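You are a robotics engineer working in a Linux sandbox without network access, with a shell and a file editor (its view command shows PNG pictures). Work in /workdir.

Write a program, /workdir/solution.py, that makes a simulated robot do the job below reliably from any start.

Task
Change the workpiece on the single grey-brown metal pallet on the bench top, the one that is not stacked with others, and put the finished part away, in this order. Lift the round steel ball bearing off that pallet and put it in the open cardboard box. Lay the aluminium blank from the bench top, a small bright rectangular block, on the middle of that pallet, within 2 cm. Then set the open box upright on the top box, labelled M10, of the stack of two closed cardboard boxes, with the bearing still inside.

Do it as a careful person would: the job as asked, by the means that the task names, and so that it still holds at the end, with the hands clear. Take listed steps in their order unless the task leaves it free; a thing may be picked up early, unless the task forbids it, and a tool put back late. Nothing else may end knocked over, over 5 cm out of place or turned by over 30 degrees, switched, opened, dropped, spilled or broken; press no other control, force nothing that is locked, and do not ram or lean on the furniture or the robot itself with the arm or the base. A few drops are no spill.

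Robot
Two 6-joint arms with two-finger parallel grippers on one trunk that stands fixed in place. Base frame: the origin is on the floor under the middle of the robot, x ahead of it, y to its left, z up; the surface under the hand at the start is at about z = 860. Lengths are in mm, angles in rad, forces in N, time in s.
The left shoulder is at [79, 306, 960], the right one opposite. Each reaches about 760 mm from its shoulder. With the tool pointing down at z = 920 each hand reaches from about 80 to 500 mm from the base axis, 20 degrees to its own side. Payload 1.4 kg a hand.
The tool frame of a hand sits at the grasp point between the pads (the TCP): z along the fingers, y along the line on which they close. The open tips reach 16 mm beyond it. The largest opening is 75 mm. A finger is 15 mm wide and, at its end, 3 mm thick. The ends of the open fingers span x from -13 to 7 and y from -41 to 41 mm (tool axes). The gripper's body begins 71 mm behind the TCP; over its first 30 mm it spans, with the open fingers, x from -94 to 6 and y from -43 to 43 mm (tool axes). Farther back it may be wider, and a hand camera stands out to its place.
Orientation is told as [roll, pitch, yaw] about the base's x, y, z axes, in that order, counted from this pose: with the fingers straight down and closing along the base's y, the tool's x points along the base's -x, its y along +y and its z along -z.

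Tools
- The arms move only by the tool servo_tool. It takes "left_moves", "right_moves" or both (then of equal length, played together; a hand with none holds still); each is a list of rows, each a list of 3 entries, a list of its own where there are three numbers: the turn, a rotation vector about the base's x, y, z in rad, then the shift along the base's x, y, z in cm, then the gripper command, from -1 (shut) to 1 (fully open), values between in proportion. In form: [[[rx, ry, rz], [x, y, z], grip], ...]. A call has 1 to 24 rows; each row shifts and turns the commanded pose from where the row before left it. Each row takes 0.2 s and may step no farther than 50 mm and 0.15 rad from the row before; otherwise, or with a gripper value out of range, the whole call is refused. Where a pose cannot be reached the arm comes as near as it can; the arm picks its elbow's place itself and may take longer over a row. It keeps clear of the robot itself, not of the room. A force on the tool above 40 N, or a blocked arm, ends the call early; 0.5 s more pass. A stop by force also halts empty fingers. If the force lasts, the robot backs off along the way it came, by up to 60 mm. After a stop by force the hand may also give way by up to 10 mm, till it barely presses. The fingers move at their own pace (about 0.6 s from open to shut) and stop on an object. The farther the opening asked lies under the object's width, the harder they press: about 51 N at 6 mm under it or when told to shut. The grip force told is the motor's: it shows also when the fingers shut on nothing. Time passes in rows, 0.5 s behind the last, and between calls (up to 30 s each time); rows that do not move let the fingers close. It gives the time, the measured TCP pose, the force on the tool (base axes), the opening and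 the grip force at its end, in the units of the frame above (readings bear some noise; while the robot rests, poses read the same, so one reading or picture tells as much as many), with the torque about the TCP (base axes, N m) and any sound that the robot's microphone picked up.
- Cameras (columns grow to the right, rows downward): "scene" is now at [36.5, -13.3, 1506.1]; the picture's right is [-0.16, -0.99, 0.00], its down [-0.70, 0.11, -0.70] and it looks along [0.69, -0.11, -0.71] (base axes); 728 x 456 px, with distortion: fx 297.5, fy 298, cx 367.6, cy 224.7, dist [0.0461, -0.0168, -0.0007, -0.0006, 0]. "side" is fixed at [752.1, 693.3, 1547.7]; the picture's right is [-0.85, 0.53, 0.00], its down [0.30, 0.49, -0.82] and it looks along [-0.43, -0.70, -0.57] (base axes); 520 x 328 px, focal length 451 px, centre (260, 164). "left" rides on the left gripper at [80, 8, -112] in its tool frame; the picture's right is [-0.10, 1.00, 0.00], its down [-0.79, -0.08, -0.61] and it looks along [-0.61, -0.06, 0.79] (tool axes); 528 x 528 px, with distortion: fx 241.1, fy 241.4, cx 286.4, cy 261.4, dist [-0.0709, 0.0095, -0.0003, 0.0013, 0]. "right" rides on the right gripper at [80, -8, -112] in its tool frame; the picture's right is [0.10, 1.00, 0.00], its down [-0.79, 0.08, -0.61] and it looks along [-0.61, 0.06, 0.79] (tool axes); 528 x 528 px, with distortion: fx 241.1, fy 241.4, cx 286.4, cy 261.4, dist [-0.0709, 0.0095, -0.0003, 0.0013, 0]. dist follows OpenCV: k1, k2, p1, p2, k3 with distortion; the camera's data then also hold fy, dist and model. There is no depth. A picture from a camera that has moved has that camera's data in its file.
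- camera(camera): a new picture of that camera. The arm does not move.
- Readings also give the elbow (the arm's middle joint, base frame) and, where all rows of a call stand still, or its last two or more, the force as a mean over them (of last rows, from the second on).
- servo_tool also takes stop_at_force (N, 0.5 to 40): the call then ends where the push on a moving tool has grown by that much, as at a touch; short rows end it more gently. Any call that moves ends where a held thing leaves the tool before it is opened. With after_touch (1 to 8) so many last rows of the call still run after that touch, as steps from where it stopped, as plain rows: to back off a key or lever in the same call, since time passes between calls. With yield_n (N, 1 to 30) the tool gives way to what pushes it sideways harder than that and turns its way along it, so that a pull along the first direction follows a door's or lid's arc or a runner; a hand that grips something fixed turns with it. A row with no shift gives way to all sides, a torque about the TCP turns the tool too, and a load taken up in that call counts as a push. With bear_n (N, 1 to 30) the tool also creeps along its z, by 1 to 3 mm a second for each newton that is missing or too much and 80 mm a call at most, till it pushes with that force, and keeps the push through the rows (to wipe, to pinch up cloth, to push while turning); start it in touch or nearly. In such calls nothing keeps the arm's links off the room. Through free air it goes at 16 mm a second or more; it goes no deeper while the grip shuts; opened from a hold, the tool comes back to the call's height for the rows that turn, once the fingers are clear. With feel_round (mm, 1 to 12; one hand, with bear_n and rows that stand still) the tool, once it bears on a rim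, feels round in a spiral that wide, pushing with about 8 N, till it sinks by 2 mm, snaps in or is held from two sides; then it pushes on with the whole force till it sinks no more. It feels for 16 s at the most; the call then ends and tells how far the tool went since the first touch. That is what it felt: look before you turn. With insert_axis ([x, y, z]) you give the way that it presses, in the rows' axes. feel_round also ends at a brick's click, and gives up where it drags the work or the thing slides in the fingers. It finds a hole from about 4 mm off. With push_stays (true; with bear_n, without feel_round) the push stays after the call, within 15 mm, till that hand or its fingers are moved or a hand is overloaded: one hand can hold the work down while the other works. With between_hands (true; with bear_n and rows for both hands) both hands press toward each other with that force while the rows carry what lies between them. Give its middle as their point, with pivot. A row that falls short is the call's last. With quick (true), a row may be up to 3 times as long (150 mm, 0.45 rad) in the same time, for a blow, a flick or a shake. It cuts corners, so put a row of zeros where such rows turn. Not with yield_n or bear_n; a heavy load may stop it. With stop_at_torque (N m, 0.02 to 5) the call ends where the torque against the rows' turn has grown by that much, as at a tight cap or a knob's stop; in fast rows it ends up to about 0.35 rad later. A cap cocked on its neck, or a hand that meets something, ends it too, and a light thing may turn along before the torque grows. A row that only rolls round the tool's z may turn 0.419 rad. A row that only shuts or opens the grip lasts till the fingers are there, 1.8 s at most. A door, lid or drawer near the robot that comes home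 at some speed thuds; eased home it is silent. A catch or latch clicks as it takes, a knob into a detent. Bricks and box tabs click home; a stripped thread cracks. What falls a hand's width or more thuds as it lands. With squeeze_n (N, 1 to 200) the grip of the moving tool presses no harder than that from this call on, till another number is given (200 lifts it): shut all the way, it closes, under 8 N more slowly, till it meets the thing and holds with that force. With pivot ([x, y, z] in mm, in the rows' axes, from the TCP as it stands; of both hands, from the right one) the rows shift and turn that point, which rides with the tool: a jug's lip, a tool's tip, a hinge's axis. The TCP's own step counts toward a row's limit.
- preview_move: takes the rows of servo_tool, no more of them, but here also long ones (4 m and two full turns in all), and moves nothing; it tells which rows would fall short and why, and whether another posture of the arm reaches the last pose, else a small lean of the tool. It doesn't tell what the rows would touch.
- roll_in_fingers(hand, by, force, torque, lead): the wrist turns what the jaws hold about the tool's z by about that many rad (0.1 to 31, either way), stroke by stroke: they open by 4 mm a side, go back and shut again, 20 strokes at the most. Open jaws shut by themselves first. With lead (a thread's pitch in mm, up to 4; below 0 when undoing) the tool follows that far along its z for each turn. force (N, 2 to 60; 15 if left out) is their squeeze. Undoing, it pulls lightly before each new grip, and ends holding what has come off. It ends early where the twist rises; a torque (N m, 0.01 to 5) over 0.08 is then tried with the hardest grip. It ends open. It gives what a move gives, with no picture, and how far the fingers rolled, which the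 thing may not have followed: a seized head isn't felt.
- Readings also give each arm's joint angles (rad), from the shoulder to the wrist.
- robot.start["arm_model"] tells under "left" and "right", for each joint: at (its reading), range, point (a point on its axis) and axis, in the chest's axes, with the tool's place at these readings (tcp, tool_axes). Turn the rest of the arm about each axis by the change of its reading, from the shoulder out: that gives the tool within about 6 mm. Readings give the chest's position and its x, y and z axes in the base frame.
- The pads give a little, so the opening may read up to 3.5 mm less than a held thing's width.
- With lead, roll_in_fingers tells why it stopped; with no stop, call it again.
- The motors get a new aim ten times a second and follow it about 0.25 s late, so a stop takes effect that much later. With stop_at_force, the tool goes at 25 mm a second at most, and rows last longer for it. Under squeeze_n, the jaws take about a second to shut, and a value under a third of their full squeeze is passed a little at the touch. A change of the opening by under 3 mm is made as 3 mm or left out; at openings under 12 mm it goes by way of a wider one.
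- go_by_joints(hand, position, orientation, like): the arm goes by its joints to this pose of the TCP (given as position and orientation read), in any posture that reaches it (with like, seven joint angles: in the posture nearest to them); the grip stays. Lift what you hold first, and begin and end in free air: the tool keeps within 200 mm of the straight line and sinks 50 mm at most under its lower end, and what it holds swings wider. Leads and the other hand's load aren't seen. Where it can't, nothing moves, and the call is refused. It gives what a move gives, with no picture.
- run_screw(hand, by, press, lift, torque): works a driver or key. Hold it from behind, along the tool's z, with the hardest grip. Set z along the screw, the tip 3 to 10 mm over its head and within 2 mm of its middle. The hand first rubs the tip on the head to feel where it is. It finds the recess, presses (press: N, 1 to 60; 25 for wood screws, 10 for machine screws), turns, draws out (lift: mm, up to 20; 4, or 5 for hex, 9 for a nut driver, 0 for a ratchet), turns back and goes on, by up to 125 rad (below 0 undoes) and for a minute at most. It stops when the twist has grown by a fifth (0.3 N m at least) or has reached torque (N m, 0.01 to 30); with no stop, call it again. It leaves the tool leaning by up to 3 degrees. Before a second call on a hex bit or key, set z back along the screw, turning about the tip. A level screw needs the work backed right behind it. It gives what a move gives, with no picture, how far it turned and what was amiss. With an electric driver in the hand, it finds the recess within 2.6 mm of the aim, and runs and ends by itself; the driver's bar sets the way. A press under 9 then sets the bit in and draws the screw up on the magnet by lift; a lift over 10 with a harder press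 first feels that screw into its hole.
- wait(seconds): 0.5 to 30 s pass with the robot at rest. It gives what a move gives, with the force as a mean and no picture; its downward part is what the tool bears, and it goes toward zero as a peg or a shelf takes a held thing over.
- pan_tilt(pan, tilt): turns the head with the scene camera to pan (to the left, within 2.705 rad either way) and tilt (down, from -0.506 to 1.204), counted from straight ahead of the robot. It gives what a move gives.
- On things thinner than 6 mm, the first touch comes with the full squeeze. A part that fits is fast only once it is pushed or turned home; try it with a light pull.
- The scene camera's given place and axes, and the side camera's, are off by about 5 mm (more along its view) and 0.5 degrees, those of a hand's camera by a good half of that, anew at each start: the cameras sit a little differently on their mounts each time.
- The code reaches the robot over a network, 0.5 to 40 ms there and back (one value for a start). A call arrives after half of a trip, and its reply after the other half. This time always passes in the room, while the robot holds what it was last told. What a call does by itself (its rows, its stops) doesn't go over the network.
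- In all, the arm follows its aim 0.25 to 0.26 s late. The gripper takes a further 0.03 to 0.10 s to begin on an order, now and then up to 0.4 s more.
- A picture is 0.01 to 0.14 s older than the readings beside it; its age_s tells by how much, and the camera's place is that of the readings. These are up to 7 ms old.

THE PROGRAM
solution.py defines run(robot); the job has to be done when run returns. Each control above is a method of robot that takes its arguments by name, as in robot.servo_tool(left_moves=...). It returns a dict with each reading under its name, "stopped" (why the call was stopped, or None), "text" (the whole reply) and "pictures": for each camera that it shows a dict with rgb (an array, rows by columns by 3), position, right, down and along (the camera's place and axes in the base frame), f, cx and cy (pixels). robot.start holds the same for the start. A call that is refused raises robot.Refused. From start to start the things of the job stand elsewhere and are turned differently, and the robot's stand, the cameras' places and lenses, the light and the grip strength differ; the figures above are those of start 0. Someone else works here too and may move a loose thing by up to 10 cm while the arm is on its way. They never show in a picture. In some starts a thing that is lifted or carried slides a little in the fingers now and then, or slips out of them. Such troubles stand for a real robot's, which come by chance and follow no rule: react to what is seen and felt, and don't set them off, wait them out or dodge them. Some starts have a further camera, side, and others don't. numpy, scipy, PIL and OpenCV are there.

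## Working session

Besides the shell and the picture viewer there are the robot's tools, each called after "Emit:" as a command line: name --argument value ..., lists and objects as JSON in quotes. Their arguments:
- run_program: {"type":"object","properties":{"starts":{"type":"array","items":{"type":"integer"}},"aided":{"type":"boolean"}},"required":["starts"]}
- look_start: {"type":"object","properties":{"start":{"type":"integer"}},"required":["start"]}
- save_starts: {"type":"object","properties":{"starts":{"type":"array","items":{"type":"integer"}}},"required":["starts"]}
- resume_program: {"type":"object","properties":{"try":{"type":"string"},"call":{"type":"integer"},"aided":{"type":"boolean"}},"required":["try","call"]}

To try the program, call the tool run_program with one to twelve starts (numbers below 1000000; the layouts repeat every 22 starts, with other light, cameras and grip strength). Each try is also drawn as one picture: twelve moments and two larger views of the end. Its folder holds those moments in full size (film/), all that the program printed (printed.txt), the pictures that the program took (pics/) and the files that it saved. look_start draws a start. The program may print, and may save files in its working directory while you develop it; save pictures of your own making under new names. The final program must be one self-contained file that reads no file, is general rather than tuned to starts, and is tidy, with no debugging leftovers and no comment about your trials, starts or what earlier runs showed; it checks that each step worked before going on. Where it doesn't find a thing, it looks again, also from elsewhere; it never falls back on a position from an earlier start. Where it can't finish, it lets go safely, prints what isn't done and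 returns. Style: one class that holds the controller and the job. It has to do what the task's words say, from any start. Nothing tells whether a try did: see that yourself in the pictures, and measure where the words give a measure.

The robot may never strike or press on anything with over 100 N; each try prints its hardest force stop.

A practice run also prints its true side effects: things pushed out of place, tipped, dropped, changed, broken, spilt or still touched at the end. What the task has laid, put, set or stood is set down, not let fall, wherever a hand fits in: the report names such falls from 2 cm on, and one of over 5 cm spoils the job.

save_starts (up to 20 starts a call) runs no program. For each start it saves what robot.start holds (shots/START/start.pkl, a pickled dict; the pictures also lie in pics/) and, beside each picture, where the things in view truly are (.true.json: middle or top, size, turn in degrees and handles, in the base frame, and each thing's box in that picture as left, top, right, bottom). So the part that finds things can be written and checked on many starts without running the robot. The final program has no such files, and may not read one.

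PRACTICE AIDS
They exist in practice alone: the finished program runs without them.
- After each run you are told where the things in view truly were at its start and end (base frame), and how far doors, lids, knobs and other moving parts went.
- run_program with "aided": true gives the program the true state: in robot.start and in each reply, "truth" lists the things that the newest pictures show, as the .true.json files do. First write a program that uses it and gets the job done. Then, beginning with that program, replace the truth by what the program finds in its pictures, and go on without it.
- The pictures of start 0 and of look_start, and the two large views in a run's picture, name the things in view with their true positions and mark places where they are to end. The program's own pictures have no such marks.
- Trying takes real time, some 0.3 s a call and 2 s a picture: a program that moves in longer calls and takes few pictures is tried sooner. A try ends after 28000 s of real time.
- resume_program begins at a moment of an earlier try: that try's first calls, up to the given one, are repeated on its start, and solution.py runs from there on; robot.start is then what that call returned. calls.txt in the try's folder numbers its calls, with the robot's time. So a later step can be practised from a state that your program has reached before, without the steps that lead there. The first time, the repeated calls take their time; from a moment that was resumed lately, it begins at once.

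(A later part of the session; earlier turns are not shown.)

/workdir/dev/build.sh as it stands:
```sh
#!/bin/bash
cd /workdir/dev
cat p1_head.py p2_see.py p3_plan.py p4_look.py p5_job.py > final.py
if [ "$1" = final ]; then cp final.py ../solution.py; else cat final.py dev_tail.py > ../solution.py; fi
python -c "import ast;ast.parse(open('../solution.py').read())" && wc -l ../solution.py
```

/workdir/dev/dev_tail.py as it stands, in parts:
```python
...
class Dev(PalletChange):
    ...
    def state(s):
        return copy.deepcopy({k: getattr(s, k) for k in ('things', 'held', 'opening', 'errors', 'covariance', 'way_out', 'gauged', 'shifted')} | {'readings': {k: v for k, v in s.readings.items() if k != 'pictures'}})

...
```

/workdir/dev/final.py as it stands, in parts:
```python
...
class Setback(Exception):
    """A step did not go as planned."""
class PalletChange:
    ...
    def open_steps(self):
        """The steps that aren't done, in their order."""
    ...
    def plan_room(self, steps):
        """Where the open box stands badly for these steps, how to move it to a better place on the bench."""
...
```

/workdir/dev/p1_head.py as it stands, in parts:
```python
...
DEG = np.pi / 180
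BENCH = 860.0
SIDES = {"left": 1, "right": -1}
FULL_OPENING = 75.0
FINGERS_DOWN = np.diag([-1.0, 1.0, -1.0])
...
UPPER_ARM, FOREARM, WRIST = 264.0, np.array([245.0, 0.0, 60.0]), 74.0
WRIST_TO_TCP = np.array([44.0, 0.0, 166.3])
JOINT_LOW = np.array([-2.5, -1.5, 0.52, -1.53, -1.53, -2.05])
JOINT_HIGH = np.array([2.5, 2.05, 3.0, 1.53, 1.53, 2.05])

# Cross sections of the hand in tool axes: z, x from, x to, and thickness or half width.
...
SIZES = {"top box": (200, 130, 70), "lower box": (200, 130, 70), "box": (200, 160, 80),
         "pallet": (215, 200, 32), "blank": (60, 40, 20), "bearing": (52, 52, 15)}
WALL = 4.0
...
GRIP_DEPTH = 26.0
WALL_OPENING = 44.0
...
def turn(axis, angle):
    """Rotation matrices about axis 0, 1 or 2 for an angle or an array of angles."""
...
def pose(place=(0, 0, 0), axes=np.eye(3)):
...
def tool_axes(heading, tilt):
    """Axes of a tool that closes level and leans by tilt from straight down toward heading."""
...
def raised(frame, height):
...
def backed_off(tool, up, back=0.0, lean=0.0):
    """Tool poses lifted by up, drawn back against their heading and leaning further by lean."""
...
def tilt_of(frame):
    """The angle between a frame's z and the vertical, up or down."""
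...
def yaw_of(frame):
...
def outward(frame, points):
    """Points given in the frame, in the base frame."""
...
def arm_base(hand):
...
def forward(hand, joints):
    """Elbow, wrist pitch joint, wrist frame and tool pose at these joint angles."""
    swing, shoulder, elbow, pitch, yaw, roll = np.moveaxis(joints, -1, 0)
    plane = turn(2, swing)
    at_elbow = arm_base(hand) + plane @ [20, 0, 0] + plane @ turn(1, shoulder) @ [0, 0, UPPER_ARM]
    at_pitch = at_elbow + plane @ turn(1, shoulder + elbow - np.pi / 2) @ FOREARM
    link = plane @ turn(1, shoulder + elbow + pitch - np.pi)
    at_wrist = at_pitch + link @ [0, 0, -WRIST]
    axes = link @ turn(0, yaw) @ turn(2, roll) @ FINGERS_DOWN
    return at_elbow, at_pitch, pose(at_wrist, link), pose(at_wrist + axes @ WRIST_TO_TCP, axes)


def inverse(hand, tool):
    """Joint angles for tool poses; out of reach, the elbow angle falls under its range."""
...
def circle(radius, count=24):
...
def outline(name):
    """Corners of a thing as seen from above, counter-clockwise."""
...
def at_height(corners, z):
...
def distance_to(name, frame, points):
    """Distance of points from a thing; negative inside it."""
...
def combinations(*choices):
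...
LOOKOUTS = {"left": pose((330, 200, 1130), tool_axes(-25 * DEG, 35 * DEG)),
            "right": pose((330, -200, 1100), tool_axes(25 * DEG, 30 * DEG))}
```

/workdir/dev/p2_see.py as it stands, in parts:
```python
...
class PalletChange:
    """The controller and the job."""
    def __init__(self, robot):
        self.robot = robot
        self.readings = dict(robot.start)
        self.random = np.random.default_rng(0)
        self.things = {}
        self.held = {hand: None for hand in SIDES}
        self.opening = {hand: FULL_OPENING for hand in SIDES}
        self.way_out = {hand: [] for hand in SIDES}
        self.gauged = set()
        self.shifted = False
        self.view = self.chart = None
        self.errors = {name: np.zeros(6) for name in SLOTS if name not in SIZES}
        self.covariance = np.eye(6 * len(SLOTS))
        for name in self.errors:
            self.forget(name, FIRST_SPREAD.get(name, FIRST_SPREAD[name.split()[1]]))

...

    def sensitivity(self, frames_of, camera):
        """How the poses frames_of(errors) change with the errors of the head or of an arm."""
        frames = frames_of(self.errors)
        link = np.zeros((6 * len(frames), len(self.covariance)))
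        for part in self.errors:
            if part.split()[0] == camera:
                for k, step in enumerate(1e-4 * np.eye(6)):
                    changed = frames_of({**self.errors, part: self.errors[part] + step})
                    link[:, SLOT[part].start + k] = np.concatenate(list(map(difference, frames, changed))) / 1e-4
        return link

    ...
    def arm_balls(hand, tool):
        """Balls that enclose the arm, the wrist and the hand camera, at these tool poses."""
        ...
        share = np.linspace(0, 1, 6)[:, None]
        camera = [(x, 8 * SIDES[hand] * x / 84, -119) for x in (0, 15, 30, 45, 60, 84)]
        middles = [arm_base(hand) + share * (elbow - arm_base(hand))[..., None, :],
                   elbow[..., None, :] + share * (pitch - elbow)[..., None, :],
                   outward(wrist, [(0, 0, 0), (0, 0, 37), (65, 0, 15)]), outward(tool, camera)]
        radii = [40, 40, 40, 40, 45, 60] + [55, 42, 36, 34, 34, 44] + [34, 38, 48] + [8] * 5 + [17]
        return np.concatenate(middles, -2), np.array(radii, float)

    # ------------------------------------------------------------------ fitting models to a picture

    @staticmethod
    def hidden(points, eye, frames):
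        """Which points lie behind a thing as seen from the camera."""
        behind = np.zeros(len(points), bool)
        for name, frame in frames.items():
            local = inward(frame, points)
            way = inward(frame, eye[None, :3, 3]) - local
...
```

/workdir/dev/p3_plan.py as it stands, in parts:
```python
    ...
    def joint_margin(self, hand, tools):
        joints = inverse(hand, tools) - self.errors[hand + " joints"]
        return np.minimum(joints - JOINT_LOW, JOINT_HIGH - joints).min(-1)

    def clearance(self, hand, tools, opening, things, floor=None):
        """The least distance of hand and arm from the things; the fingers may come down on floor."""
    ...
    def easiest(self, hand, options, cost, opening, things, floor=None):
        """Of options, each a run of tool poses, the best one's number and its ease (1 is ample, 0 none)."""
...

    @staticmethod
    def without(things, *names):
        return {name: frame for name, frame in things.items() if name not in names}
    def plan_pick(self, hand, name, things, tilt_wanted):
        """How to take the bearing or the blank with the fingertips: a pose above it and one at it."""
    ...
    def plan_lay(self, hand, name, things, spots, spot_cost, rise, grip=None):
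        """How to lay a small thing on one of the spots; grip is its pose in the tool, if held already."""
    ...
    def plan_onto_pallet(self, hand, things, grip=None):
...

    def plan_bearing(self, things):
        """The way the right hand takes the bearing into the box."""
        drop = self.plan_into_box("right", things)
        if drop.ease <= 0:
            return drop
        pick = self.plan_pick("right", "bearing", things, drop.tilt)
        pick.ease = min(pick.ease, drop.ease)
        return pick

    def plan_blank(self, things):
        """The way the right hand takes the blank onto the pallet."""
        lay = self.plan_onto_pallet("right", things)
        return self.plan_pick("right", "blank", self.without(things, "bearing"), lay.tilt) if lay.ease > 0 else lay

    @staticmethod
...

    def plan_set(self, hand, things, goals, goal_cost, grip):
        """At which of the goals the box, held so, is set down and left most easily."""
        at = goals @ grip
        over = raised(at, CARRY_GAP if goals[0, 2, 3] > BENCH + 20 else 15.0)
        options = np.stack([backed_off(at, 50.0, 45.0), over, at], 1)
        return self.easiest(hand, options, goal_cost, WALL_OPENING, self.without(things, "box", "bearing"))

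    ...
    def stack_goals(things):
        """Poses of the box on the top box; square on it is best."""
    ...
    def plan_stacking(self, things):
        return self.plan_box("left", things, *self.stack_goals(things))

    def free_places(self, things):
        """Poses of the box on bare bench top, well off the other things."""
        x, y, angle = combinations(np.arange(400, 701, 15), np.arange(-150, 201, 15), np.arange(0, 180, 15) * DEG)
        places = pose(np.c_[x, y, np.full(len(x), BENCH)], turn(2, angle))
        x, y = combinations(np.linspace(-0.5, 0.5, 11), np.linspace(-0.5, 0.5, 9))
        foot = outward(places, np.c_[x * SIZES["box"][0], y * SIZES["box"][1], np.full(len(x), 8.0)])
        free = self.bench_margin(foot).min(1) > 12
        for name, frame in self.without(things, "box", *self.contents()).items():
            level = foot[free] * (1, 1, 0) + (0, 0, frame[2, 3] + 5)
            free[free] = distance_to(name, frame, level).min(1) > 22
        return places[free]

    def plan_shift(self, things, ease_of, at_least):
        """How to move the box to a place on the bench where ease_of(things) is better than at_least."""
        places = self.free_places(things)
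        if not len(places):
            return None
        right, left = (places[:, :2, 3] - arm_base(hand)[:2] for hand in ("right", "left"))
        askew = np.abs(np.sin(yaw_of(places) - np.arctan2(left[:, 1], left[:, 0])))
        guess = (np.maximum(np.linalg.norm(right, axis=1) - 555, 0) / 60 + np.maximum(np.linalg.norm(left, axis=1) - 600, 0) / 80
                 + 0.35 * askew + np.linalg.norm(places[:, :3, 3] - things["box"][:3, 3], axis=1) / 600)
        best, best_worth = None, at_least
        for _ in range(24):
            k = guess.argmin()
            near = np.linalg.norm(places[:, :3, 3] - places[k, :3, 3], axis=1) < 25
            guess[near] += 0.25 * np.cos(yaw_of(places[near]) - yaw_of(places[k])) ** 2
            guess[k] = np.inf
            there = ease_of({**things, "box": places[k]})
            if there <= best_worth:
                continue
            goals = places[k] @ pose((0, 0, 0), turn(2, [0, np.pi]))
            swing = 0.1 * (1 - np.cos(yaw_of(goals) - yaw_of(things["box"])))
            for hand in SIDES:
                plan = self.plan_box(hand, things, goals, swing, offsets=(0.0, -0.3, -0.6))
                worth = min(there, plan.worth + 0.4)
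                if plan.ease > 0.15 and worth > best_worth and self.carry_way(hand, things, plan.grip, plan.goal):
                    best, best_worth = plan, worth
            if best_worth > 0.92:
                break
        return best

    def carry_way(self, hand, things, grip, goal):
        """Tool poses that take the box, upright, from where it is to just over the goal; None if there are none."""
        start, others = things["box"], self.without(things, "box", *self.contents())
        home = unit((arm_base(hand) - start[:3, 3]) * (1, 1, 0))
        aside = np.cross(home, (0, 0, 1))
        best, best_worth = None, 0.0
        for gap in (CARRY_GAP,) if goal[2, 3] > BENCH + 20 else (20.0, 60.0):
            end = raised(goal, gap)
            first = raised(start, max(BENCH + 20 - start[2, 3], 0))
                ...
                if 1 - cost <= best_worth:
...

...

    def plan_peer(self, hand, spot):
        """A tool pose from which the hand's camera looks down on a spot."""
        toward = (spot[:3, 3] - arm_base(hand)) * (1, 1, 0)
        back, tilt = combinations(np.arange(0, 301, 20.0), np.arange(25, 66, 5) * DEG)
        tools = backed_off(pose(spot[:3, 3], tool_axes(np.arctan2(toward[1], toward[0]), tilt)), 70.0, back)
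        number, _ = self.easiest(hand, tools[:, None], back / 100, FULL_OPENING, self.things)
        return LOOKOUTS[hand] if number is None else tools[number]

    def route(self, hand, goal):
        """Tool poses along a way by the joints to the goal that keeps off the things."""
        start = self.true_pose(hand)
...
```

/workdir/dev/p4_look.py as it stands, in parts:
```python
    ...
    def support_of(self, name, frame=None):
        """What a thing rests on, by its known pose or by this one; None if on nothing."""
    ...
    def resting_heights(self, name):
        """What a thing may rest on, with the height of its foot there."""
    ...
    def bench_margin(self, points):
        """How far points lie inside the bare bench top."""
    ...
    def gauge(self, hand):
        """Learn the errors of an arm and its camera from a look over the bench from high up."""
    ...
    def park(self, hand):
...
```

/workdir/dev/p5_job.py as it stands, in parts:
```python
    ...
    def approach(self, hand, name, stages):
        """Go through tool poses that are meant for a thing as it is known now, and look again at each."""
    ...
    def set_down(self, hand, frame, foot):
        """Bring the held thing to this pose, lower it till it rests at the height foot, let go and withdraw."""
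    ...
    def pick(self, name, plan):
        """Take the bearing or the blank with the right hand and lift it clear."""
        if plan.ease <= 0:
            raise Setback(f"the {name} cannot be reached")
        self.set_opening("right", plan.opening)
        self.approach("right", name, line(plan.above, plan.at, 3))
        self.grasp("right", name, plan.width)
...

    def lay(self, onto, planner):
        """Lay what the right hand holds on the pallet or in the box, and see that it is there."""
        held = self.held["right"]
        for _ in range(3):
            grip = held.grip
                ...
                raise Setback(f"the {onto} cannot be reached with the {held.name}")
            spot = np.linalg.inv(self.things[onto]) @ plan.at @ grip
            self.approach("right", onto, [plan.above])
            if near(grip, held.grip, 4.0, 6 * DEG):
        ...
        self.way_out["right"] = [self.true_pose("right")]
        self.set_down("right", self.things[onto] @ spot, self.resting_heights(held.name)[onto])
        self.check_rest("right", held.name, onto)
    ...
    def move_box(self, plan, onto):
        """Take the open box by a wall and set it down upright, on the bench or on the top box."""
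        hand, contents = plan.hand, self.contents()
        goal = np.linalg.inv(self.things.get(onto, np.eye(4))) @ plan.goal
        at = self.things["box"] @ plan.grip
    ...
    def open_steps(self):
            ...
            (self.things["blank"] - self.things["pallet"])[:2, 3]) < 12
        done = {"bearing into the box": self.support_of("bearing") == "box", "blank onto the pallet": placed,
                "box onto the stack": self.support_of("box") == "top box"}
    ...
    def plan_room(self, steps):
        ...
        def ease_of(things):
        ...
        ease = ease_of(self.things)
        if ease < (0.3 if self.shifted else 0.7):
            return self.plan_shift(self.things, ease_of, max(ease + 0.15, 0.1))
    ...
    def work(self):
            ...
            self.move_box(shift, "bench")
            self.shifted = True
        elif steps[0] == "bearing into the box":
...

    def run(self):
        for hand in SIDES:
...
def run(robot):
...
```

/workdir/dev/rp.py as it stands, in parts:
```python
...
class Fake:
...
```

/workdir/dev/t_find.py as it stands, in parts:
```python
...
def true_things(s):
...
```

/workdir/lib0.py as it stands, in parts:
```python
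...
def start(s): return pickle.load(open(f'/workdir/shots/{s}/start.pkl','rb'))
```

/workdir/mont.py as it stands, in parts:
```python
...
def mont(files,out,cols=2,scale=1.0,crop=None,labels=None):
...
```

View /workdir/v/a.png

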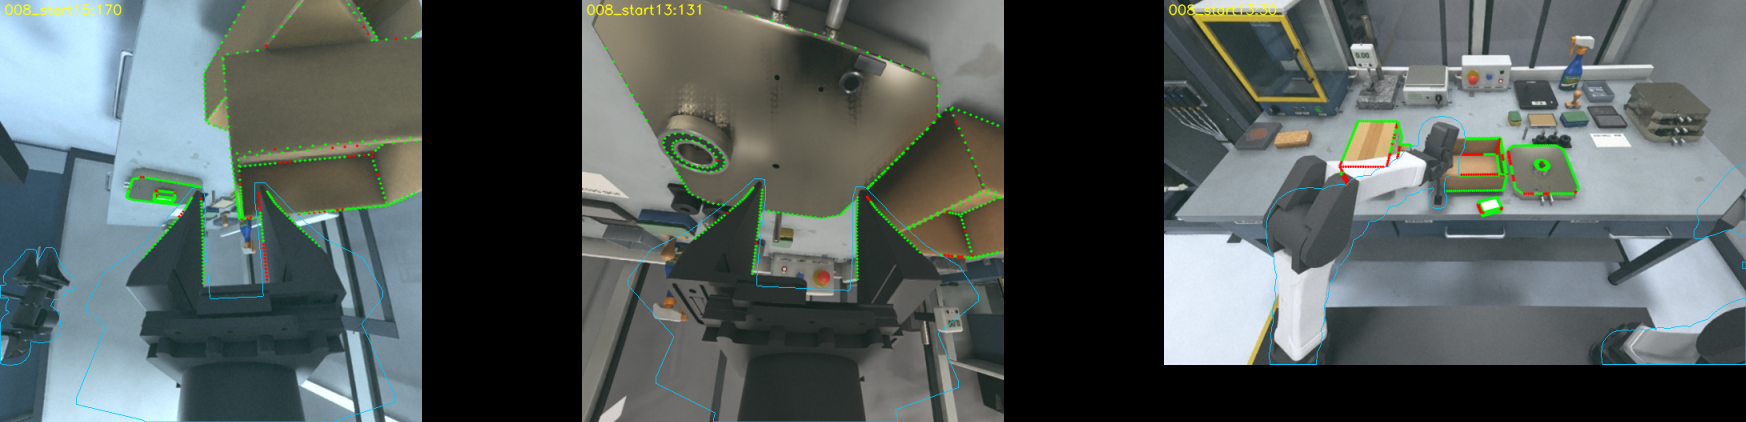

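```bash
cd /workdir/dev; python - <<'EOF'
p=open('p1_head.py').read()
p=p.replace("JOINT_LOW = np.array([-2.5, -1.5, 0.52, -1.53, -1.53, -2.05])","JOINT_LOW = np.array([-2.5, -1.5, 0.55, -1.53, -1.53, -2.05])")
p=p.replace("JOINT_HIGH = np.array([2.5, 2.05, 3.0, 1.53, 1.53, 2.05])","JOINT_HIGH = np.array([2.5, 2.05, 3.0, 1.53, 1.53, 2.05])\nJOINT_WEIGHT = np.array([1, 1, 0.5, 1, 1, 1])")
p=p.replace('''    """Elbow, wrist pitch joint, wrist frame and tool pose at these joint angles."""''','''    """Elbow frame, wrist pitch joint, wrist frame and tool pose at these joint angles."""''')
p=p.replace('''    at_pitch = at_elbow + plane @ turn(1, shoulder + elbow - np.pi / 2) @ FOREARM
''','''    forearm = plane @ turn(1, shoulder + elbow - np.pi / 2)
    at_pitch = at_elbow + forearm @ FOREARM
''').replace("return at_elbow, at_pitch, pose(at_wrist","return pose(at_elbow, forearm), at_pitch, pose(at_wrist")
open('p1_head.py','w').write(p)
p=open('p2_see.py').read()
old=p[p.index("    @staticmethod\n    def arm_balls"):p.index("    # ------------------------------------------------------------------ fitting")]
new='''    def arm_balls(self, hand, tool):
        """Balls that enclose the arm, the wrist and the hand camera, at these tool poses."""
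        elbow, _, wrist, _ = forward(hand, self.joints_for(hand, tool))
        upper_arm = arm_base(hand) + np.linspace(0, 1, 6)[:, None] * (elbow[..., None, :3, 3] - arm_base(hand))
        forearm = outward(elbow, [(x, 0, FOREARM[2] - 10) for x in np.linspace(0, FOREARM[0], 6)])
        linkage = np.concatenate([upper_arm, forearm, outward(wrist, [(0, 0, 0), (0, 0, 37), (65, 0, 15)])], -2)
        camera = outward(tool, [(x, 8 * SIDES[hand] * x / 84, -119) for x in (0, 15, 30, 45, 60, 84)])
        radii = [40, 40, 40, 40, 45, 60] + [55, 42, 36, 34, 34, 48] + [34, 38, 48] + [8] * 5 + [17]
        return np.concatenate([linkage + self.errors[hand + " drift"][:3], camera], -2), np.array(radii, float)

'''
p=p.replace(old,new)
p=p.replace('''    def sensitivity(''','''    def joints_for(self, hand, tools):
        """The angles at which the joints really stand when the tool is at these poses."""
        drift = self.errors[hand + " drift"]
        back = Rotation.from_rotvec(-drift[3:]).as_matrix()
        return inverse(hand, pose(tools[..., :3, 3] - drift[:3], back @ tools[..., :3, :3]))

    def sensitivity(''')
open('p2_see.py','w').write(p)
p=open('p3_plan.py').read()
p=p.replace('''        joints = inverse(hand, tools) - self.errors[hand + " joints"]
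        return np.minimum(joints - JOINT_LOW, JOINT_HIGH - joints).min(-1)''','''        """How far the joints stay from their limits and the arm from full stretch."""
        joints = self.joints_for(hand, tools) - self.errors[hand + " joints"]
        return np.minimum((joints - JOINT_LOW) * JOINT_WEIGHT, JOINT_HIGH - joints).min(-1)''')
open('p3_plan.py','w').write(p)
EOF
./build.sh; python rp.py 2 1 008_start13:30 008_start15:30 2>&1 | tail -1
cat > t_plan.py <<'EOF'
from rp import *
exec("def true_things"+open('t_find.py').read().split("def true_things")[1].split("if __name__")[0])
np.set_printoptions(precision=0,suppress=True,linewidth=170)
def setup(s,drift):
    J=PalletChange(Fake(start(s))); T=true_things(s); J.things=T; edge=T['pallet'][0,3]-165
    T['lower box']=raised(T['top box'],-70)@pose((0,0,0),turn(2,np.pi/2))
    J.bench_margin=lambda p:p[...,0]-edge
    for h in SIDES: J.errors[h+' drift'][0]=drift
    return J,T
if __name__=='__main__':
  for s in range(22):
    J,T=setup(s,float(sys.argv[1])); t=time.time()
    a,b,c=J.plan_bearing(T),J.plan_blank(T),J.plan_stacking(T)
    out='%2d %.1f %.1f %.1f'%(s,a.ease,b.ease,c.ease)
    p=J.plan_room(J.open_steps())
    if p:
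        out+=' -> %s %s %d ease %.2f tilt %d'%(p.hand[0],p.goal[:2,3],yaw_of(p.goal)/DEG,p.ease,tilt_of(p.grip)/DEG); T['box']=p.goal
        a,b,c=J.plan_bearing(T),J.plan_blank(T),J.plan_stacking(T); out+=' now %.2f %.2f %.2f'%(a.ease,b.ease,c.ease)
    if min(a.ease,b.ease,c.ease)>0:
        T['blank']=raised(T['pallet'],32); del T['bearing']
        out+=' | %d %d w%d %d %s'%(a.tilt/DEG,b.tilt/DEG,b.width,tilt_of(c.grip)/DEG,J.carry_way('left',T,c.grip,c.goal) is not None)
    print(out,'%.0fs'%(time.time()-t))
EOF
python t_plan.py -15
```

```text
1523 ../solution.py
 0 0.7 1.0 1.0 | 32 24 w40 44 True 1s
 1 -1.0 1.0 1.0 -> l [550.  15.] -90 ease 1.00 tilt 44 now 0.49 1.00 1.00 | 40 28 w40 40 True 10s
 2 -1.0 1.0 1.0 -> l [505.  30.] 135 ease 0.99 tilt 36 now 1.00 1.00 1.00 | 32 28 w40 40 True 1s
 3 0.2 1.0 1.0 -> l [520.  15.] 119 ease 1.00 tilt 36 now 1.00 1.00 1.00 | 32 36 w60 40 True 2s
 4 -1.0 1.0 1.0 -> r [550.   0.] 135 ease 0.91 tilt 48 now 0.81 1.00 1.00 | 36 32 w60 48 True 11s
 5 0.7 1.0 1.0 -> l [550. -45.] -30 ease 1.00 tilt 48 now 0.98 1.00 1.00 | 32 24 w40 48 True 2s
 6 -1.0 1.0 0.5 -> r [565.   0.] 135 ease 0.65 tilt 51 now 0.77 1.00 1.00 | 36 36 w60 40 True 12s
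 7 0.2 1.0 1.0 -> l [505.  30.] 135 ease 0.91 tilt 40 now 1.00 0.98 1.00 | 32 32 w40 40 True 2s
 8 -1.0 1.0 0.7 -> l [535.  30.] 119 ease 0.35 tilt 59 now 0.76 1.00 1.00 | 36 32 w60 40 True 9s
 9 0.2 1.0 0.9 -> l [550. -45.] -30 ease 0.92 tilt 51 now 0.98 1.00 1.00 | 32 28 w40 44 True 2s
10 -1.0 1.0 1.0 -> l [505.  30.] 150 ease 0.70 tilt 27 now 0.99 1.00 1.00 | 32 32 w60 40 True 1s
11 -1.0 1.0 1.0 -> l [580.  30.] -45 ease 0.49 tilt 48 now 0.32 1.00 1.00 | 40 40 w60 40 True 8s
12 0.5 1.0 1.0 -> l [505.  30.] -30 ease 1.00 tilt 36 now 1.00 1.00 1.00 | 32 28 w40 36 True 1s
13 -1.0 0.9 0.1 9s
14 -1.0 1.0 0.5 -> l [520.  60.] 180 ease 0.49 tilt 56 now 0.28 0.73 1.00 | 36 36 w40 48 True 9s
15 -1.0 1.0 -1.0 10s
16 -1.0 1.0 0.8 -> l [580.  30.] 14 ease 0.92 tilt 51 now 0.34 0.52 1.00 | 40 44 w40 48 True 11s
17 -1.0 1.0 0.9 -> l [505.  15.] 90 ease 0.92 tilt 51 now 1.00 1.00 1.00 | 28 28 w60 40 True 2s
18 -1.0 1.0 1.0 -> l [520.  15.] -30 ease 1.00 tilt 48 now 0.96 1.00 1.00 | 32 32 w40 36 True 2s
19 0.3 1.0 1.0 -> r [535. -45.] 150 ease 1.00 tilt 40 now 1.00 1.00 1.00 | 28 24 w60 48 True 2s
20 -1.0 1.0 -1.0 -> r [460.  45.] 90 ease 0.69 tilt 56 now 1.00 1.00 1.00 | 28 24 w60 40 True 9s
21 0.0 0.5 1.0 -> l [475.  45.] -15 ease 1.00 tilt 48 now 0.98 0.52 1.00 | 28 16 w40 36 True 9s
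```

```bash
cd /workdir/dev; python - <<'EOF'
p=open('p3_plan.py').read()
old=p[p.index("    @staticmethod\n    def wall_grips"):p.index("    def plan_set")]
new='''    @staticmethod
    def wall_grips(offsets, depths):
        """Tool poses in the box's frame that pinch a wall, leaning along it, and how awkward each is."""
        length, width, height = SIZES["box"]
        quarter, side, offset, depth, tilt = combinations(np.arange(4), (-1, 1), offsets, depths, np.arange(16, 69, 4) * DEG)
        across = np.where(quarter % 2, length, width) / 2 - WALL / 2
        along = np.where(quarter % 2, width, length) / 2
        place = np.einsum("nij,jn->ni", turn(2, quarter * np.pi / 2), [offset * along, side * across, height - depth])
        cost = 0.12 * (quarter % 2) + 0.6 * np.abs(offset) + 0.015 * (GRIP_DEPTH - depth) + 0.4 * np.maximum(tilt - 36 * DEG, 0)
        return pose(place, tool_axes(quarter * np.pi / 2, tilt)), cost

    def plan_grips(self, hand, things, offsets=(0.0,), depths=(GRIP_DEPTH,)):
        """The wall grips with which a hand can take the box where it stands, the best first."""
        grips, cost = self.wall_grips(offsets, depths)
        at = things["box"] @ grips
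        picks = np.stack([backed_off(at, 62.0, 35.0), backed_off(at, 30.0, 15.0), raised(at, 20.0), at], 1)
        ease = np.minimum(self.joint_margin(hand, picks).min(1) / 0.18, 1)
        for k in np.flatnonzero(ease > 0):
            room = self.clearance(hand, picks[k], WALL_OPENING, self.without(things, "bearing")).min()
            ease[k] = min(ease[k], (room - 3) / 14)
        return [SimpleNamespace(hand=hand, grip=grips[k], ease=ease[k], cost=cost[k])
                for k in np.argsort(cost - ease) if ease[k] > 0]

    def plan_box(self, takes, things, goals, goal_cost):
        """By which of these ways to take the box it is best set at one of the goals."""
        best = SimpleNamespace(ease=-1.0, worth=-np.inf)
        for take in takes:
            if take.ease - take.cost > best.worth:
                goal, ease = self.plan_set(take.hand, things, goals, goal_cost, take.grip)
                ease = min(ease, take.ease)
                if goal is not None and ease - take.cost - goal_cost[goal] > best.worth:
                    best = SimpleNamespace(hand=take.hand, grip=take.grip, goal=goals[goal], ease=ease,
                                           worth=ease - take.cost - goal_cost[goal])
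        return best

'''
p=p.replace(old,new)
p=p.replace('''return self.plan_box("left", things, *self.stack_goals(things))''','''return self.plan_box(self.plan_grips("left", things), things, *self.stack_goals(things))''')
old=p[p.index("    def plan_shift"):p.index("    def carry_way")]
new='''    def plan_shift(self, things, ease_of, at_least):
        """How to move the box to a place on the bench where ease_of(things) is better than at_least."""
        places = self.free_places(things)
        takes = {hand: self.plan_grips(hand, things, (0.0, -0.25, -0.45, -0.65), (GRIP_DEPTH, 14.0))[:24] for hand in SIDES}
        right, left = (places[:, :2, 3] - arm_base(hand)[:2] for hand in ("right", "left"))
        askew = np.abs(np.sin(yaw_of(places) - np.arctan2(left[:, 1], left[:, 0])))
        guess = (np.maximum(np.linalg.norm(right, axis=1) - 535, 0) / 50 + np.maximum(np.linalg.norm(left, axis=1) - 600, 0) / 80
                 + 0.25 * askew + np.linalg.norm(places[:, :3, 3] - things["box"][:3, 3], axis=1) / 600)
        best, best_worth = None, at_least
        for number in range(min(len(places), 60)):
            k = guess.argmin()
            close = np.linalg.norm(places[:, :3, 3] - places[k, :3, 3], axis=1) < 25
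            guess[close] += 0.25 * np.cos(yaw_of(places[close]) - yaw_of(places[k])) ** 2
            guess[k] = np.inf
            there = ease_of({**things, "box": places[k]})
            if there <= best_worth:
                continue
            goals = places[k] @ pose((0, 0, 0), turn(2, [0, np.pi]))
            swing = 0.1 * (1 - np.cos(yaw_of(goals) - yaw_of(things["box"])))
            for hand in SIDES:
                plan = self.plan_box(takes[hand], things, goals, swing)
                worth = min(there, 0.5 * plan.worth + 0.65)
                if plan.ease > 0.1 and worth > best_worth and self.carry_way(hand, things, plan.grip, plan.goal):
                    best, best_worth = plan, worth
            if best_worth > 0.95 - number / 150:
                break
        return best

'''
p=p.replace(old,new)
old=p[p.index("    def plan_peer"):p.index("    def route")]
new='''    def plan_peer(self, hand, spot):
        """A tool pose from which the hand's camera looks down on a spot as steeply as it can."""
        toward = spot[:3, 3] - arm_base(hand)
        distance, tilt = combinations(np.arange(220, 401, 30.0), np.arange(16, 49, 4) * DEG)
        axes = tool_axes(np.arctan2(toward[1], toward[0]), tilt)
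        tools = pose(spot[:3, 3] - distance[:, None] * axes[:, :, 2] - axes @ HAND_CAMERA, axes)
        number, _ = self.easiest(hand, tools[:, None], 2 * tilt, FULL_OPENING, self.things)
        return LOOKOUTS[hand] if number is None else tools[number]

'''
p=p.replace(old,new)
p=p.replace("x, y, angle = combinations(np.arange(400, 701, 15), np.arange(-150, 201, 15), np.arange(0, 180, 15) * DEG)","x, y, angle = combinations(np.arange(400, 701, 12), np.arange(-150, 201, 12), np.arange(0, 180, 15) * DEG)")
open('p3_plan.py','w').write(p)
p=open('p1_head.py').read()
p=p.replace("JOINT_LOW =","HAND_CAMERA = np.array([80.0, 0.0, -112.0])\nJOINT_LOW =")
open('p1_head.py','w').write(p)
p=open('p5_job.py').read()
p=p.replace("if ease < (0.3 if self.shifted else 0.7):","if ease < 0.75 - 0.25 * self.shifts:").replace("self.shifted = True","self.shifts += 1")
open('p5_job.py','w').write(p)
EOF
sed -i 's/self.shifted = False/self.shifts = 0/' p2_see.py; sed -i "s/'shifted')/'shifts')/" dev_tail.py; ./build.sh; (python t_plan.py -15 > /tmp/a.txt & python t_plan.py 0 > /tmp/b.txt; wait); sed 's/  */ /g' /tmp/a.txt; echo; sed 's/  */ /g' /tmp/b.txt | awk '{print}' | grep -v "now 1.00 1.00 1.00"
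```

```text
1527 ../solution.py
 0 0.7 1.0 1.0 -> l [520. -30.] -45 ease 1.00 tilt 44 now 1.00 1.00 1.00 | 28 36 w40 36 True 4s
 1 -1.0 1.0 1.0 -> l [532. 6.] -90 ease 1.00 tilt 48 now 0.75 0.97 1.00 | 32 44 w40 40 True 25s
 2 -1.0 1.0 1.0 -> l [496. 42.] 135 ease 1.00 tilt 36 now 1.00 0.97 1.00 | 32 24 w40 40 True 3s
 3 0.2 1.0 1.0 -> l [532. -30.] 105 ease 1.00 tilt 36 now 1.00 1.00 1.00 | 28 28 w60 44 True 3s
 4 -1.0 1.0 1.0 -> l [544. 18.] 119 ease 1.00 tilt 44 now 0.81 1.00 1.00 | 36 36 w60 48 True 25s
 5 0.7 1.0 1.0 -> l [520. -30.] -30 ease 1.00 tilt 40 now 1.00 1.00 1.00 | 28 24 w40 44 True 3s
 6 -1.0 1.0 0.5 -> r [556. 6.] 135 ease 1.00 tilt 51 now 0.82 0.99 1.00 | 36 36 w60 44 True 30s
 7 0.2 1.0 1.0 -> l [496. 42.] 150 ease 1.00 tilt 40 now 1.00 1.00 1.00 | 32 44 w40 40 True 3s
 8 -1.0 1.0 0.7 -> l [580. 30.] 135 ease 0.49 tilt 48 now 0.37 1.00 1.00 | 40 20 w60 40 True 23s
 9 0.2 1.0 0.9 -> l [520. -30.] -30 ease 0.92 tilt 51 now 1.00 1.00 1.00 | 28 36 w40 40 True 3s
10 -1.0 1.0 0.9 -> r [496. 30.] 150 ease 0.95 tilt 48 now 1.00 1.00 1.00 | 28 36 w60 40 True 3s
11 -1.0 1.0 1.0 -> l [592. 30.] 29 ease 1.00 tilt 44 now 0.33 1.00 1.00 | 40 44 w60 48 True 17s
12 0.5 1.0 1.0 -> l [460. 54.] -30 ease 1.00 tilt 36 now 1.00 1.00 1.00 | 28 28 w40 32 True 4s
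13 -1.0 0.9 0.2 -> l [568. -42.] 90 ease 0.55 tilt 64 now 0.75 1.00 0.92 | 36 32 w60 51 True 24s
14 -1.0 1.0 0.4 -> l [520. 54.] 180 ease 0.85 tilt 64 now 0.30 0.50 1.00 | 36 44 w40 48 True 17s
15 -1.0 1.0 0.0 -> l [508. 42.] -90 ease 0.52 tilt 64 now 0.73 1.00 1.00 | 36 32 w40 48 True 22s
16 -1.0 1.0 0.7 -> r [580. -42.] 90 ease 0.64 tilt 56 now 0.53 1.00 1.00 | 36 36 w60 44 True 22s
17 -1.0 1.0 0.9 -> l [508. 6.] 90 ease 0.92 tilt 51 now 1.00 1.00 1.00 | 32 28 w60 40 True 2s
18 -1.0 1.0 1.0 -> l [520. -18.] -60 ease 1.00 tilt 48 now 1.00 1.00 1.00 | 28 44 w60 44 True 3s
19 0.3 1.0 1.0 -> r [532. -54.] 150 ease 1.00 tilt 40 now 1.00 1.00 1.00 | 28 24 w60 48 True 3s
20 -1.0 1.0 0.2 -> r [472. 30.] 0 ease 0.98 tilt 59 now 1.00 1.00 1.00 | 28 24 w60 40 True 3s
21 0.0 0.5 1.0 -> l [424. 18.] 0 ease 1.00 tilt 48 now 1.00 0.60 1.00 | 28 8 w40 36 True 26s

 0 1.0 1.0 1.0 | 32 24 w40 44 True 1s
 1 -1.0 1.0 1.0 -> l [532. 6.] -90 ease 1.00 tilt 44 now 1.00 0.97 1.00 | 32 44 w40 40 True 4s
 2 -1.0 1.0 1.0 -> l [496. 42.] 135 ease 0.98 tilt 36 now 1.00 0.97 1.00 | 28 24 w40 40 True 3s
 5 1.0 1.0 1.0 | 32 24 w40 36 True 1s
 6 -1.0 1.0 0.7 -> r [556. 6.] 135 ease 1.00 tilt 48 now 0.92 0.99 1.00 | 32 36 w60 40 True 7s
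 8 -1.0 1.0 1.0 -> l [520. 66.] 119 ease 0.21 tilt 36 now 0.66 1.00 1.00 | 36 28 w60 40 True 25s
11 -1.0 1.0 1.0 -> l [532. 78.] -30 ease 0.20 tilt 40 now 0.53 1.00 1.00 | 40 32 w60 40 True 23s
12 0.8 1.0 1.0 | 36 24 w40 32 True 1s
13 -1.0 1.0 0.5 -> l [568. -42.] 90 ease 0.85 tilt 64 now 0.95 1.00 1.00 | 32 32 w60 48 True 12s
14 -1.0 1.0 0.5 -> l [640. -30.] -165 ease 1.00 tilt 59 now 0.19 1.00 0.92 | 40 24 w40 51 True 24s
15 -1.0 1.0 0.4 -> l [508. 42.] -90 ease 0.45 tilt 64 now 0.86 1.00 1.00 | 32 24 w40 48 True 26s
16 -1.0 1.0 0.9 -> r [592. -6.] 90 ease 0.20 tilt 64 now 0.36 0.87 1.00 | 40 44 w40 40 True 27s
21 0.1 0.7 1.0 -> l [544. 6.] -30 ease 1.00 tilt 44 now 0.87 0.72 1.00 | 32 12 w40 36 True 26s
```

```bash
cd /workdir/dev; cat > t_lay.py <<'EOF'
from t_plan import *
ims=[]
def draw(im,name,F,c):
    P=outward(F,at_height(outline(name),0)); cv2.polylines(im,[np.c_[(420-P[:,1])*.45,(900-P[:,0])*.45].astype(np.int32)],True,c,1,cv2.LINE_AA)
L=[8,11,14,16,21,1]
for s in L:
    J,T=setup(s,0.); im=np.full((290,400,3),255,np.uint8)
    P=J.free_places(T)
    for F in P: cv2.circle(im,(int((420-F[1,3])*.45),int((900-F[0,3])*.45)),1,(200,200,200),-1)
    for n,F in T.items(): draw(im,n,F,(0,0,0))
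    for h in SIDES: cv2.circle(im,(int((420-300*SIDES[h])*.45),int(840*.45)),int(500*.45),(255,150,0),1)
    r=np.linalg.norm(P[:,:2,3]-arm_base('right')[:2],axis=1); o=np.argsort(r)[:40]; e=[J.plan_bearing({**T,'box':P[k]}).ease for k in o]; k=o[np.argmax(e)]
    draw(im,'box',P[k],(0,150,0)); print(s,P[k,:2,3],yaw_of(P[k])/DEG,round(max(e),2),r[k].round(),len(P)); ims.append(im)
mont(ims,'../v/a.png',3,1,labels=list(map(str,L)))
EOF
python t_lay.py
```

```text
8 [532.  42.] 119.99999999999999 0.96 583.0 1337
11 [532.  78.] 150.0 0.49 605.0 1179
14 [580.  18.] 135.0 0.4 610.0 646
16 [592. -30.] 105.0 0.81 597.0 838
21 [400.  42.] 90.0 1.0 482.0 2309
1 [532.   6.] 90.0 1.0 563.0 1406
```

View /workdir/v/a.png

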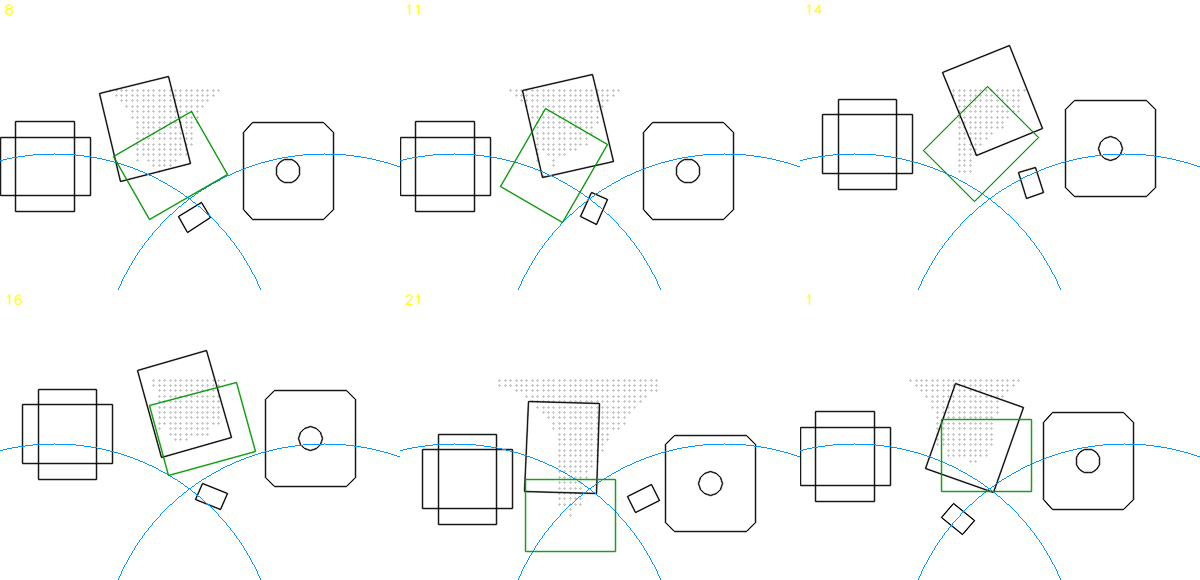

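```bash
cd /workdir/dev; python - <<'EOF'
p=open('p3_plan.py').read()
p=p.replace('''    def plan_bearing(self, things):''','''    def plan_aside(self, hand, things, grip=None):
        """How to lay the blank on bare bench top, well away from the gap between the pallet and the stack."""
        x, y = combinations(np.arange(300, 701, 20), np.arange(-600, 201, 20))
        spots = np.c_[x, y, np.full(len(x), BENCH)]
        from_gap = np.linalg.norm((spots - (things["pallet"] + things["lower box"])[:3, 3] / 2), axis=1)
        free = (self.bench_margin(spots) > 60) & (from_gap > 280)
        for name, frame in self.without(things, "blank").items():
            free &= distance_to(name, frame, spots) > 75
        cost = np.linalg.norm(spots - things["blank"][:3, 3], axis=1)[free] / 500
        nearest = np.argsort(cost)[:8]
        if not len(nearest):
            return SimpleNamespace(ease=-1.0)
        return self.plan_lay(hand, "blank", things, spots[free][nearest], cost[nearest], 60.0, grip)

    def plan_bearing(self, things):''')
p=p.replace('''    def plan_blank(self, things):
        """The way the right hand takes the blank onto the pallet."""
        lay = self.plan_onto_pallet("right", things)
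        return self.plan_pick("right", "blank", self.without(things, "bearing"), lay.tilt) if lay.ease > 0 else lay
''','''    def plan_blank(self, things, planner=None):
        """The way the right hand takes the blank onto the pallet, or to where another planner lays it."""
        lay = (planner or self.plan_onto_pallet)("right", things)
        return self.plan_pick("right", "blank", things, lay.tilt) if lay.ease > 0 else lay
''')
p=p.replace('''    def plan_shift(self, things, ease_of, at_least):
        """How to move the box to a place on the bench where ease_of(things) is better than at_least."""''','''    def ease_of(self, things, steps, floor=0.0):
        """The ease of the hardest of these steps; anything under floor is as good as none."""
        planners = {BEARING_STEP: self.plan_bearing, BLANK_STEP: self.plan_blank, BOX_STEP: self.plan_stacking}
        ease = 1.0
        for step in steps:
            if ease > floor:
                ease = min(ease, planners[step](things).ease)
        return max(ease, 0.0)

    def plan_shift(self, things, steps, at_least):
        """How to move the box to a place on the bench where these steps have at least this ease."""''')
p=p.replace('''there = ease_of({**things, "box": places[k]})''','''there = self.ease_of({**things, "box": places[k]}, steps, best_worth)''')
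p=p.replace('''                worth = min(there, 0.5 * plan.worth + 0.65)
                if plan.ease > 0.1 and worth > best_worth and self.carry_way(hand, things, plan.grip, plan.goal):
                    best, best_worth = plan, worth
''','''                plan.worth = min(there, 0.5 * plan.worth + 0.65, plan.ease + 0.2)
                if plan.ease > 0.1 and plan.worth > best_worth and self.carry_way(hand, things, plan.grip, plan.goal):
                    best, best_worth = plan, plan.worth
''')
open('p3_plan.py','w').write(p)
p=open('p1_head.py').read()
p=p.replace('''BENCH = 860.0
''','''BENCH = 860.0
BEARING_STEP, BLANK_STEP, BOX_STEP = "bearing into the box", "blank onto the pallet", "box onto the stack"
''')
open('p1_head.py','w').write(p)
p=open('p5_job.py').read()
old=p[p.index("        done = {"):p.index("    def run(self):")]
new='''        done = {BEARING_STEP: self.support_of("bearing") == "box", BLANK_STEP: placed,
                BOX_STEP: self.support_of("box") == "top box"}
        return [step for step in done if not done[step]]

    def make_room(self, steps):
        """Where the open box stands badly for these steps, move it, or first the blank that is in its way."""
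        ease = self.ease_of(self.things, steps)
        if ease > 0.75 - 0.25 * self.shifts:
            return False
        shift = self.plan_shift(self.things, steps, ease + 0.1)
        ease = shift.worth if shift else ease
        if ease < 0.7 and BEARING_STEP in steps and self.support_of("blank") == "bench":
            aside = self.plan_blank(self.things, self.plan_aside)
            rest = [step for step in steps if step != BLANK_STEP]
            if aside.ease > 0.3 and self.plan_shift(self.without(self.things, "blank"), rest, ease + 0.15):
                self.pick("blank", aside)
                self.lay("bench", self.plan_aside)
                return True
        if shift:
            self.move_box(shift, "bench")
            self.shifts += 1
        return bool(shift)

    def work(self):
        """Look over the bench and do the next step; True when none is left."""
        self.survey()
        steps = self.open_steps()
        if not steps:
            return True
        for hand in [hand for hand in SIDES if hand not in self.gauged]:
            self.gauge(hand)
            self.park(hand)
        if self.make_room(steps):
            return False
        if steps[0] == BEARING_STEP:
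            self.pick("bearing", self.plan_bearing(self.things))
            self.lay("box", self.plan_into_box)
        elif steps[0] == BLANK_STEP:
            self.pick("blank", self.plan_blank(self.things))
            self.lay("pallet", self.plan_onto_pallet)
        else:
            self.move_box(self.plan_stacking(self.things), "top box")
        return False

'''
p=p.replace(old,new)
p=p.replace('''        hand, contents = plan.hand, self.contents()
''','''        if plan.ease <= 0:
            raise Setback(f"the box cannot be taken to the {onto}")
        hand, contents = plan.hand, self.contents()
''')
p=p.replace('''        """Lay what the right hand holds on the pallet or in the box, and see that it is there."""
        held = self.held["right"]
''','''        """Lay what the right hand holds on the bench, on the pallet or in the box, and see that it is there."""
        held, mark = self.held["right"], "box" if onto == "box" else "pallet"
''').replace("spot = np.linalg.inv(self.things[onto]) @ plan.at @ grip","spot = np.linalg.inv(self.things[mark]) @ plan.at @ grip").replace('self.approach("right", onto, [plan.above])','self.approach("right", mark, [plan.above])').replace('self.set_down("right", self.things[onto] @ spot,','self.set_down("right", self.things[mark] @ spot,')
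open('p5_job.py','w').write(p)
EOF
./build.sh; cat > t_plan.py <<'EOF'
from rp import *
exec("def true_things"+open('t_find.py').read().split("def true_things")[1].split("if __name__")[0])
np.set_printoptions(precision=0,suppress=True,linewidth=170)
class Sim(PalletChange):
    def survey(s): pass
    def pick(s,name,plan):
        if plan.ease<=0: raise Setback('pick '+name)
        s.n=name; s.g=np.linalg.inv(plan.at)@s.things[name]; s.out+=' %s(%.1f t%d w%d'%(name[:3],plan.ease,plan.tilt/DEG,plan.width)
    def lay(s,onto,planner):
        p=planner('right',s.things,s.g)
        if p.ease<=0: raise Setback('lay')
        F=p.at@s.g; s.things[s.n]=pose((*F[:2,3],s.resting_heights(s.n)[onto]),turn(2,yaw_of(F))); s.out+='>%s %.1f)'%(onto if onto!='bench' else F[:2,3],p.ease)
    def move_box(s,p,onto):
        if p.ease<=0: raise Setback('box')
        if not s.carry_way(p.hand,s.things,p.grip,p.goal): raise Setback('way')
        c=s.contents(); s.things['box']=p.goal
        for n in c: s.things[n]=p.goal@c[n]
        s.out+=' BOX(%s %.1f t%d d%d%s)'%(p.hand[0],p.ease,tilt_of(p.grip)/DEG,80-p.grip[2,3],p.goal[:2,3] if onto=='bench' else '')
def setup(s,drift):
    J=Sim(Fake(start(s))); T=true_things(s); J.things=T; edge=T['pallet'][0,3]-165; J.out=''; J.gauged=set(SIDES)
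    T['lower box']=raised(T['top box'],-70)@pose((0,0,0),turn(2,np.pi/2))
    J.bench_margin=lambda p:p[...,0]-edge
    for h in SIDES: J.errors[h+' drift'][0]=drift
    return J,T
def play(J):
    try:
        for _ in range(8):
            if J.work(): return True
    except Setback as e: J.out+=' FAIL %s'%e
if __name__=='__main__':
  for s in map(int,sys.argv[2].split(',')) if len(sys.argv)>2 else range(22):
    J,T=setup(s,float(sys.argv[1])); t=time.time(); play(J)
    print(s,J.out,'%.0fs'%(time.time()-t),flush=True)
EOF
export OMP_NUM_THREADS=1 OPENBLAS_NUM_THREADS=1; (python t_plan.py -15 1,4,6,8,11,13,14,15,16,21 > /tmp/a.txt & python t_plan.py 0 1,4,6,8,11,13,14,15,16,21 > /tmp/b.txt; wait); cat /tmp/a.txt /tmp/b.txt | sed 's/  */ /g'
```

```text
1552 ../solution.py
1 BOX(l 1.0 t48 d26[532. 6.]) bea(0.8 t32 w52>box 0.9) bla(1.0 t44 w40>pallet 1.0) BOX(l 1.0 t40 d26) 20s
4 BOX(l 1.0 t44 d26[544. 18.]) bea(0.8 t36 w52>box 0.9) bla(1.0 t36 w60>pallet 1.0) BOX(l 1.0 t48 d26) 20s
6 BOX(r 1.0 t51 d14[556. 6.]) bea(0.8 t36 w52>box 0.9) bla(1.0 t36 w60>pallet 1.0) BOX(l 1.0 t44 d26) 23s
8 bla(1.0 t24 w60>[ 420. -400.] 1.0) BOX(l 1.0 t36 d26[496. 6.]) bea(1.0 t28 w52>box 1.0) bla(1.0 t16 w40>pallet 1.0) BOX(l 1.0 t40 d26) 23s
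11 bla(1.0 t20 w40>[ 440. -400.] 1.0) BOX(l 1.0 t44 d26[496. 6.]) bea(1.0 t28 w52>box 1.0) bla(1.0 t20 w40>pallet 1.0) BOX(l 1.0 t40 d26) 18s
13 BOX(l 0.5 t64 d14[568. -42.]) bea(0.8 t36 w52>box 0.8) bla(1.0 t32 w60>pallet 1.0) BOX(l 0.9 t51 d26) 27s
14 bla(1.0 t20 w40>[ 500. -460.] 1.0) BOX(l 0.9 t64 d14[520. -30.]) bea(1.0 t28 w52>box 1.0) bla(1.0 t28 w40>pallet 1.0) BOX(l 1.0 t48 d26) 39s
15 BOX(l 0.5 t64 d14[508. 42.]) bea(0.7 t36 w52>box 0.8) bla(1.0 t32 w40>pallet 1.0) BOX(l 1.0 t48 d26) 29s
16 bla(1.0 t24 w40>[ 480. -460.] 1.0) BOX(l 1.0 t56 d14[544. -18.]) bea(0.8 t32 w52>box 0.9) bla(1.0 t28 w40>pallet 1.0) BOX(l 1.0 t48 d26) 27s
21 bla(0.5 t16 w40>[ 664. -279.] 0.9) BOX(l 1.0 t48 d26[496. 6.]) bea(1.0 t28 w52>box 1.0) bla(0.3 t40 w40>pallet 1.0) BOX(l 1.0 t36 d26) 49s
1 BOX(l 1.0 t44 d26[532. 6.]) bea(1.0 t32 w52>box 1.0) bla(1.0 t44 w40>pallet 1.0) BOX(l 1.0 t40 d26) 5s
4 BOX(r 1.0 t48 d26[556. -6.]) bea(1.0 t32 w52>box 1.0) bla(1.0 t32 w60>pallet 1.0) BOX(l 1.0 t48 d26) 2s
6 BOX(r 1.0 t48 d26[556. 6.]) bea(0.9 t32 w52>box 0.9) bla(1.0 t36 w60>pallet 1.0) BOX(l 1.0 t40 d26) 7s
8 bla(1.0 t24 w60>[ 420. -400.] 1.0) BOX(l 1.0 t32 d26[496. 6.]) bea(1.0 t28 w52>box 1.0) bla(1.0 t20 w40>pallet 1.0) BOX(l 1.0 t40 d26) 25s
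11 bla(1.0 t20 w40>[ 440. -400.] 1.0) BOX(l 1.0 t40 d26[496. 6.]) bea(1.0 t24 w52>box 1.0) bla(1.0 t24 w40>pallet 1.0) BOX(l 1.0 t40 d26) 22s
13 BOX(l 0.9 t64 d14[568. -42.]) bea(1.0 t32 w52>box 1.0) bla(1.0 t32 w60>pallet 1.0) BOX(l 1.0 t48 d26) 9s
14 bla(1.0 t20 w40>[ 500. -460.] 1.0) BOX(l 1.0 t59 d14[520. -18.]) bea(0.9 t28 w52>box 0.9) bla(1.0 t24 w40>pallet 1.0) BOX(l 1.0 t48 d26) 27s
15 BOX(l 0.4 t64 d26[508. 42.]) bea(0.9 t32 w52>box 1.0) bla(1.0 t24 w40>pallet 1.0) BOX(l 1.0 t48 d26) 29s
16 bla(1.0 t20 w40>[ 480. -460.] 1.0) BOX(l 0.9 t51 d26[508. -6.]) bea(1.0 t24 w52>box 1.0) bla(1.0 t24 w40>pallet 1.0) BOX(l 1.0 t48 d26) 30s
21 BOX(l 1.0 t44 d26[544. 6.]) bea(0.9 t32 w52>box 1.0) bla(0.7 t12 w40>pallet 1.0) BOX(l 1.0 t36 d26) 19s
```

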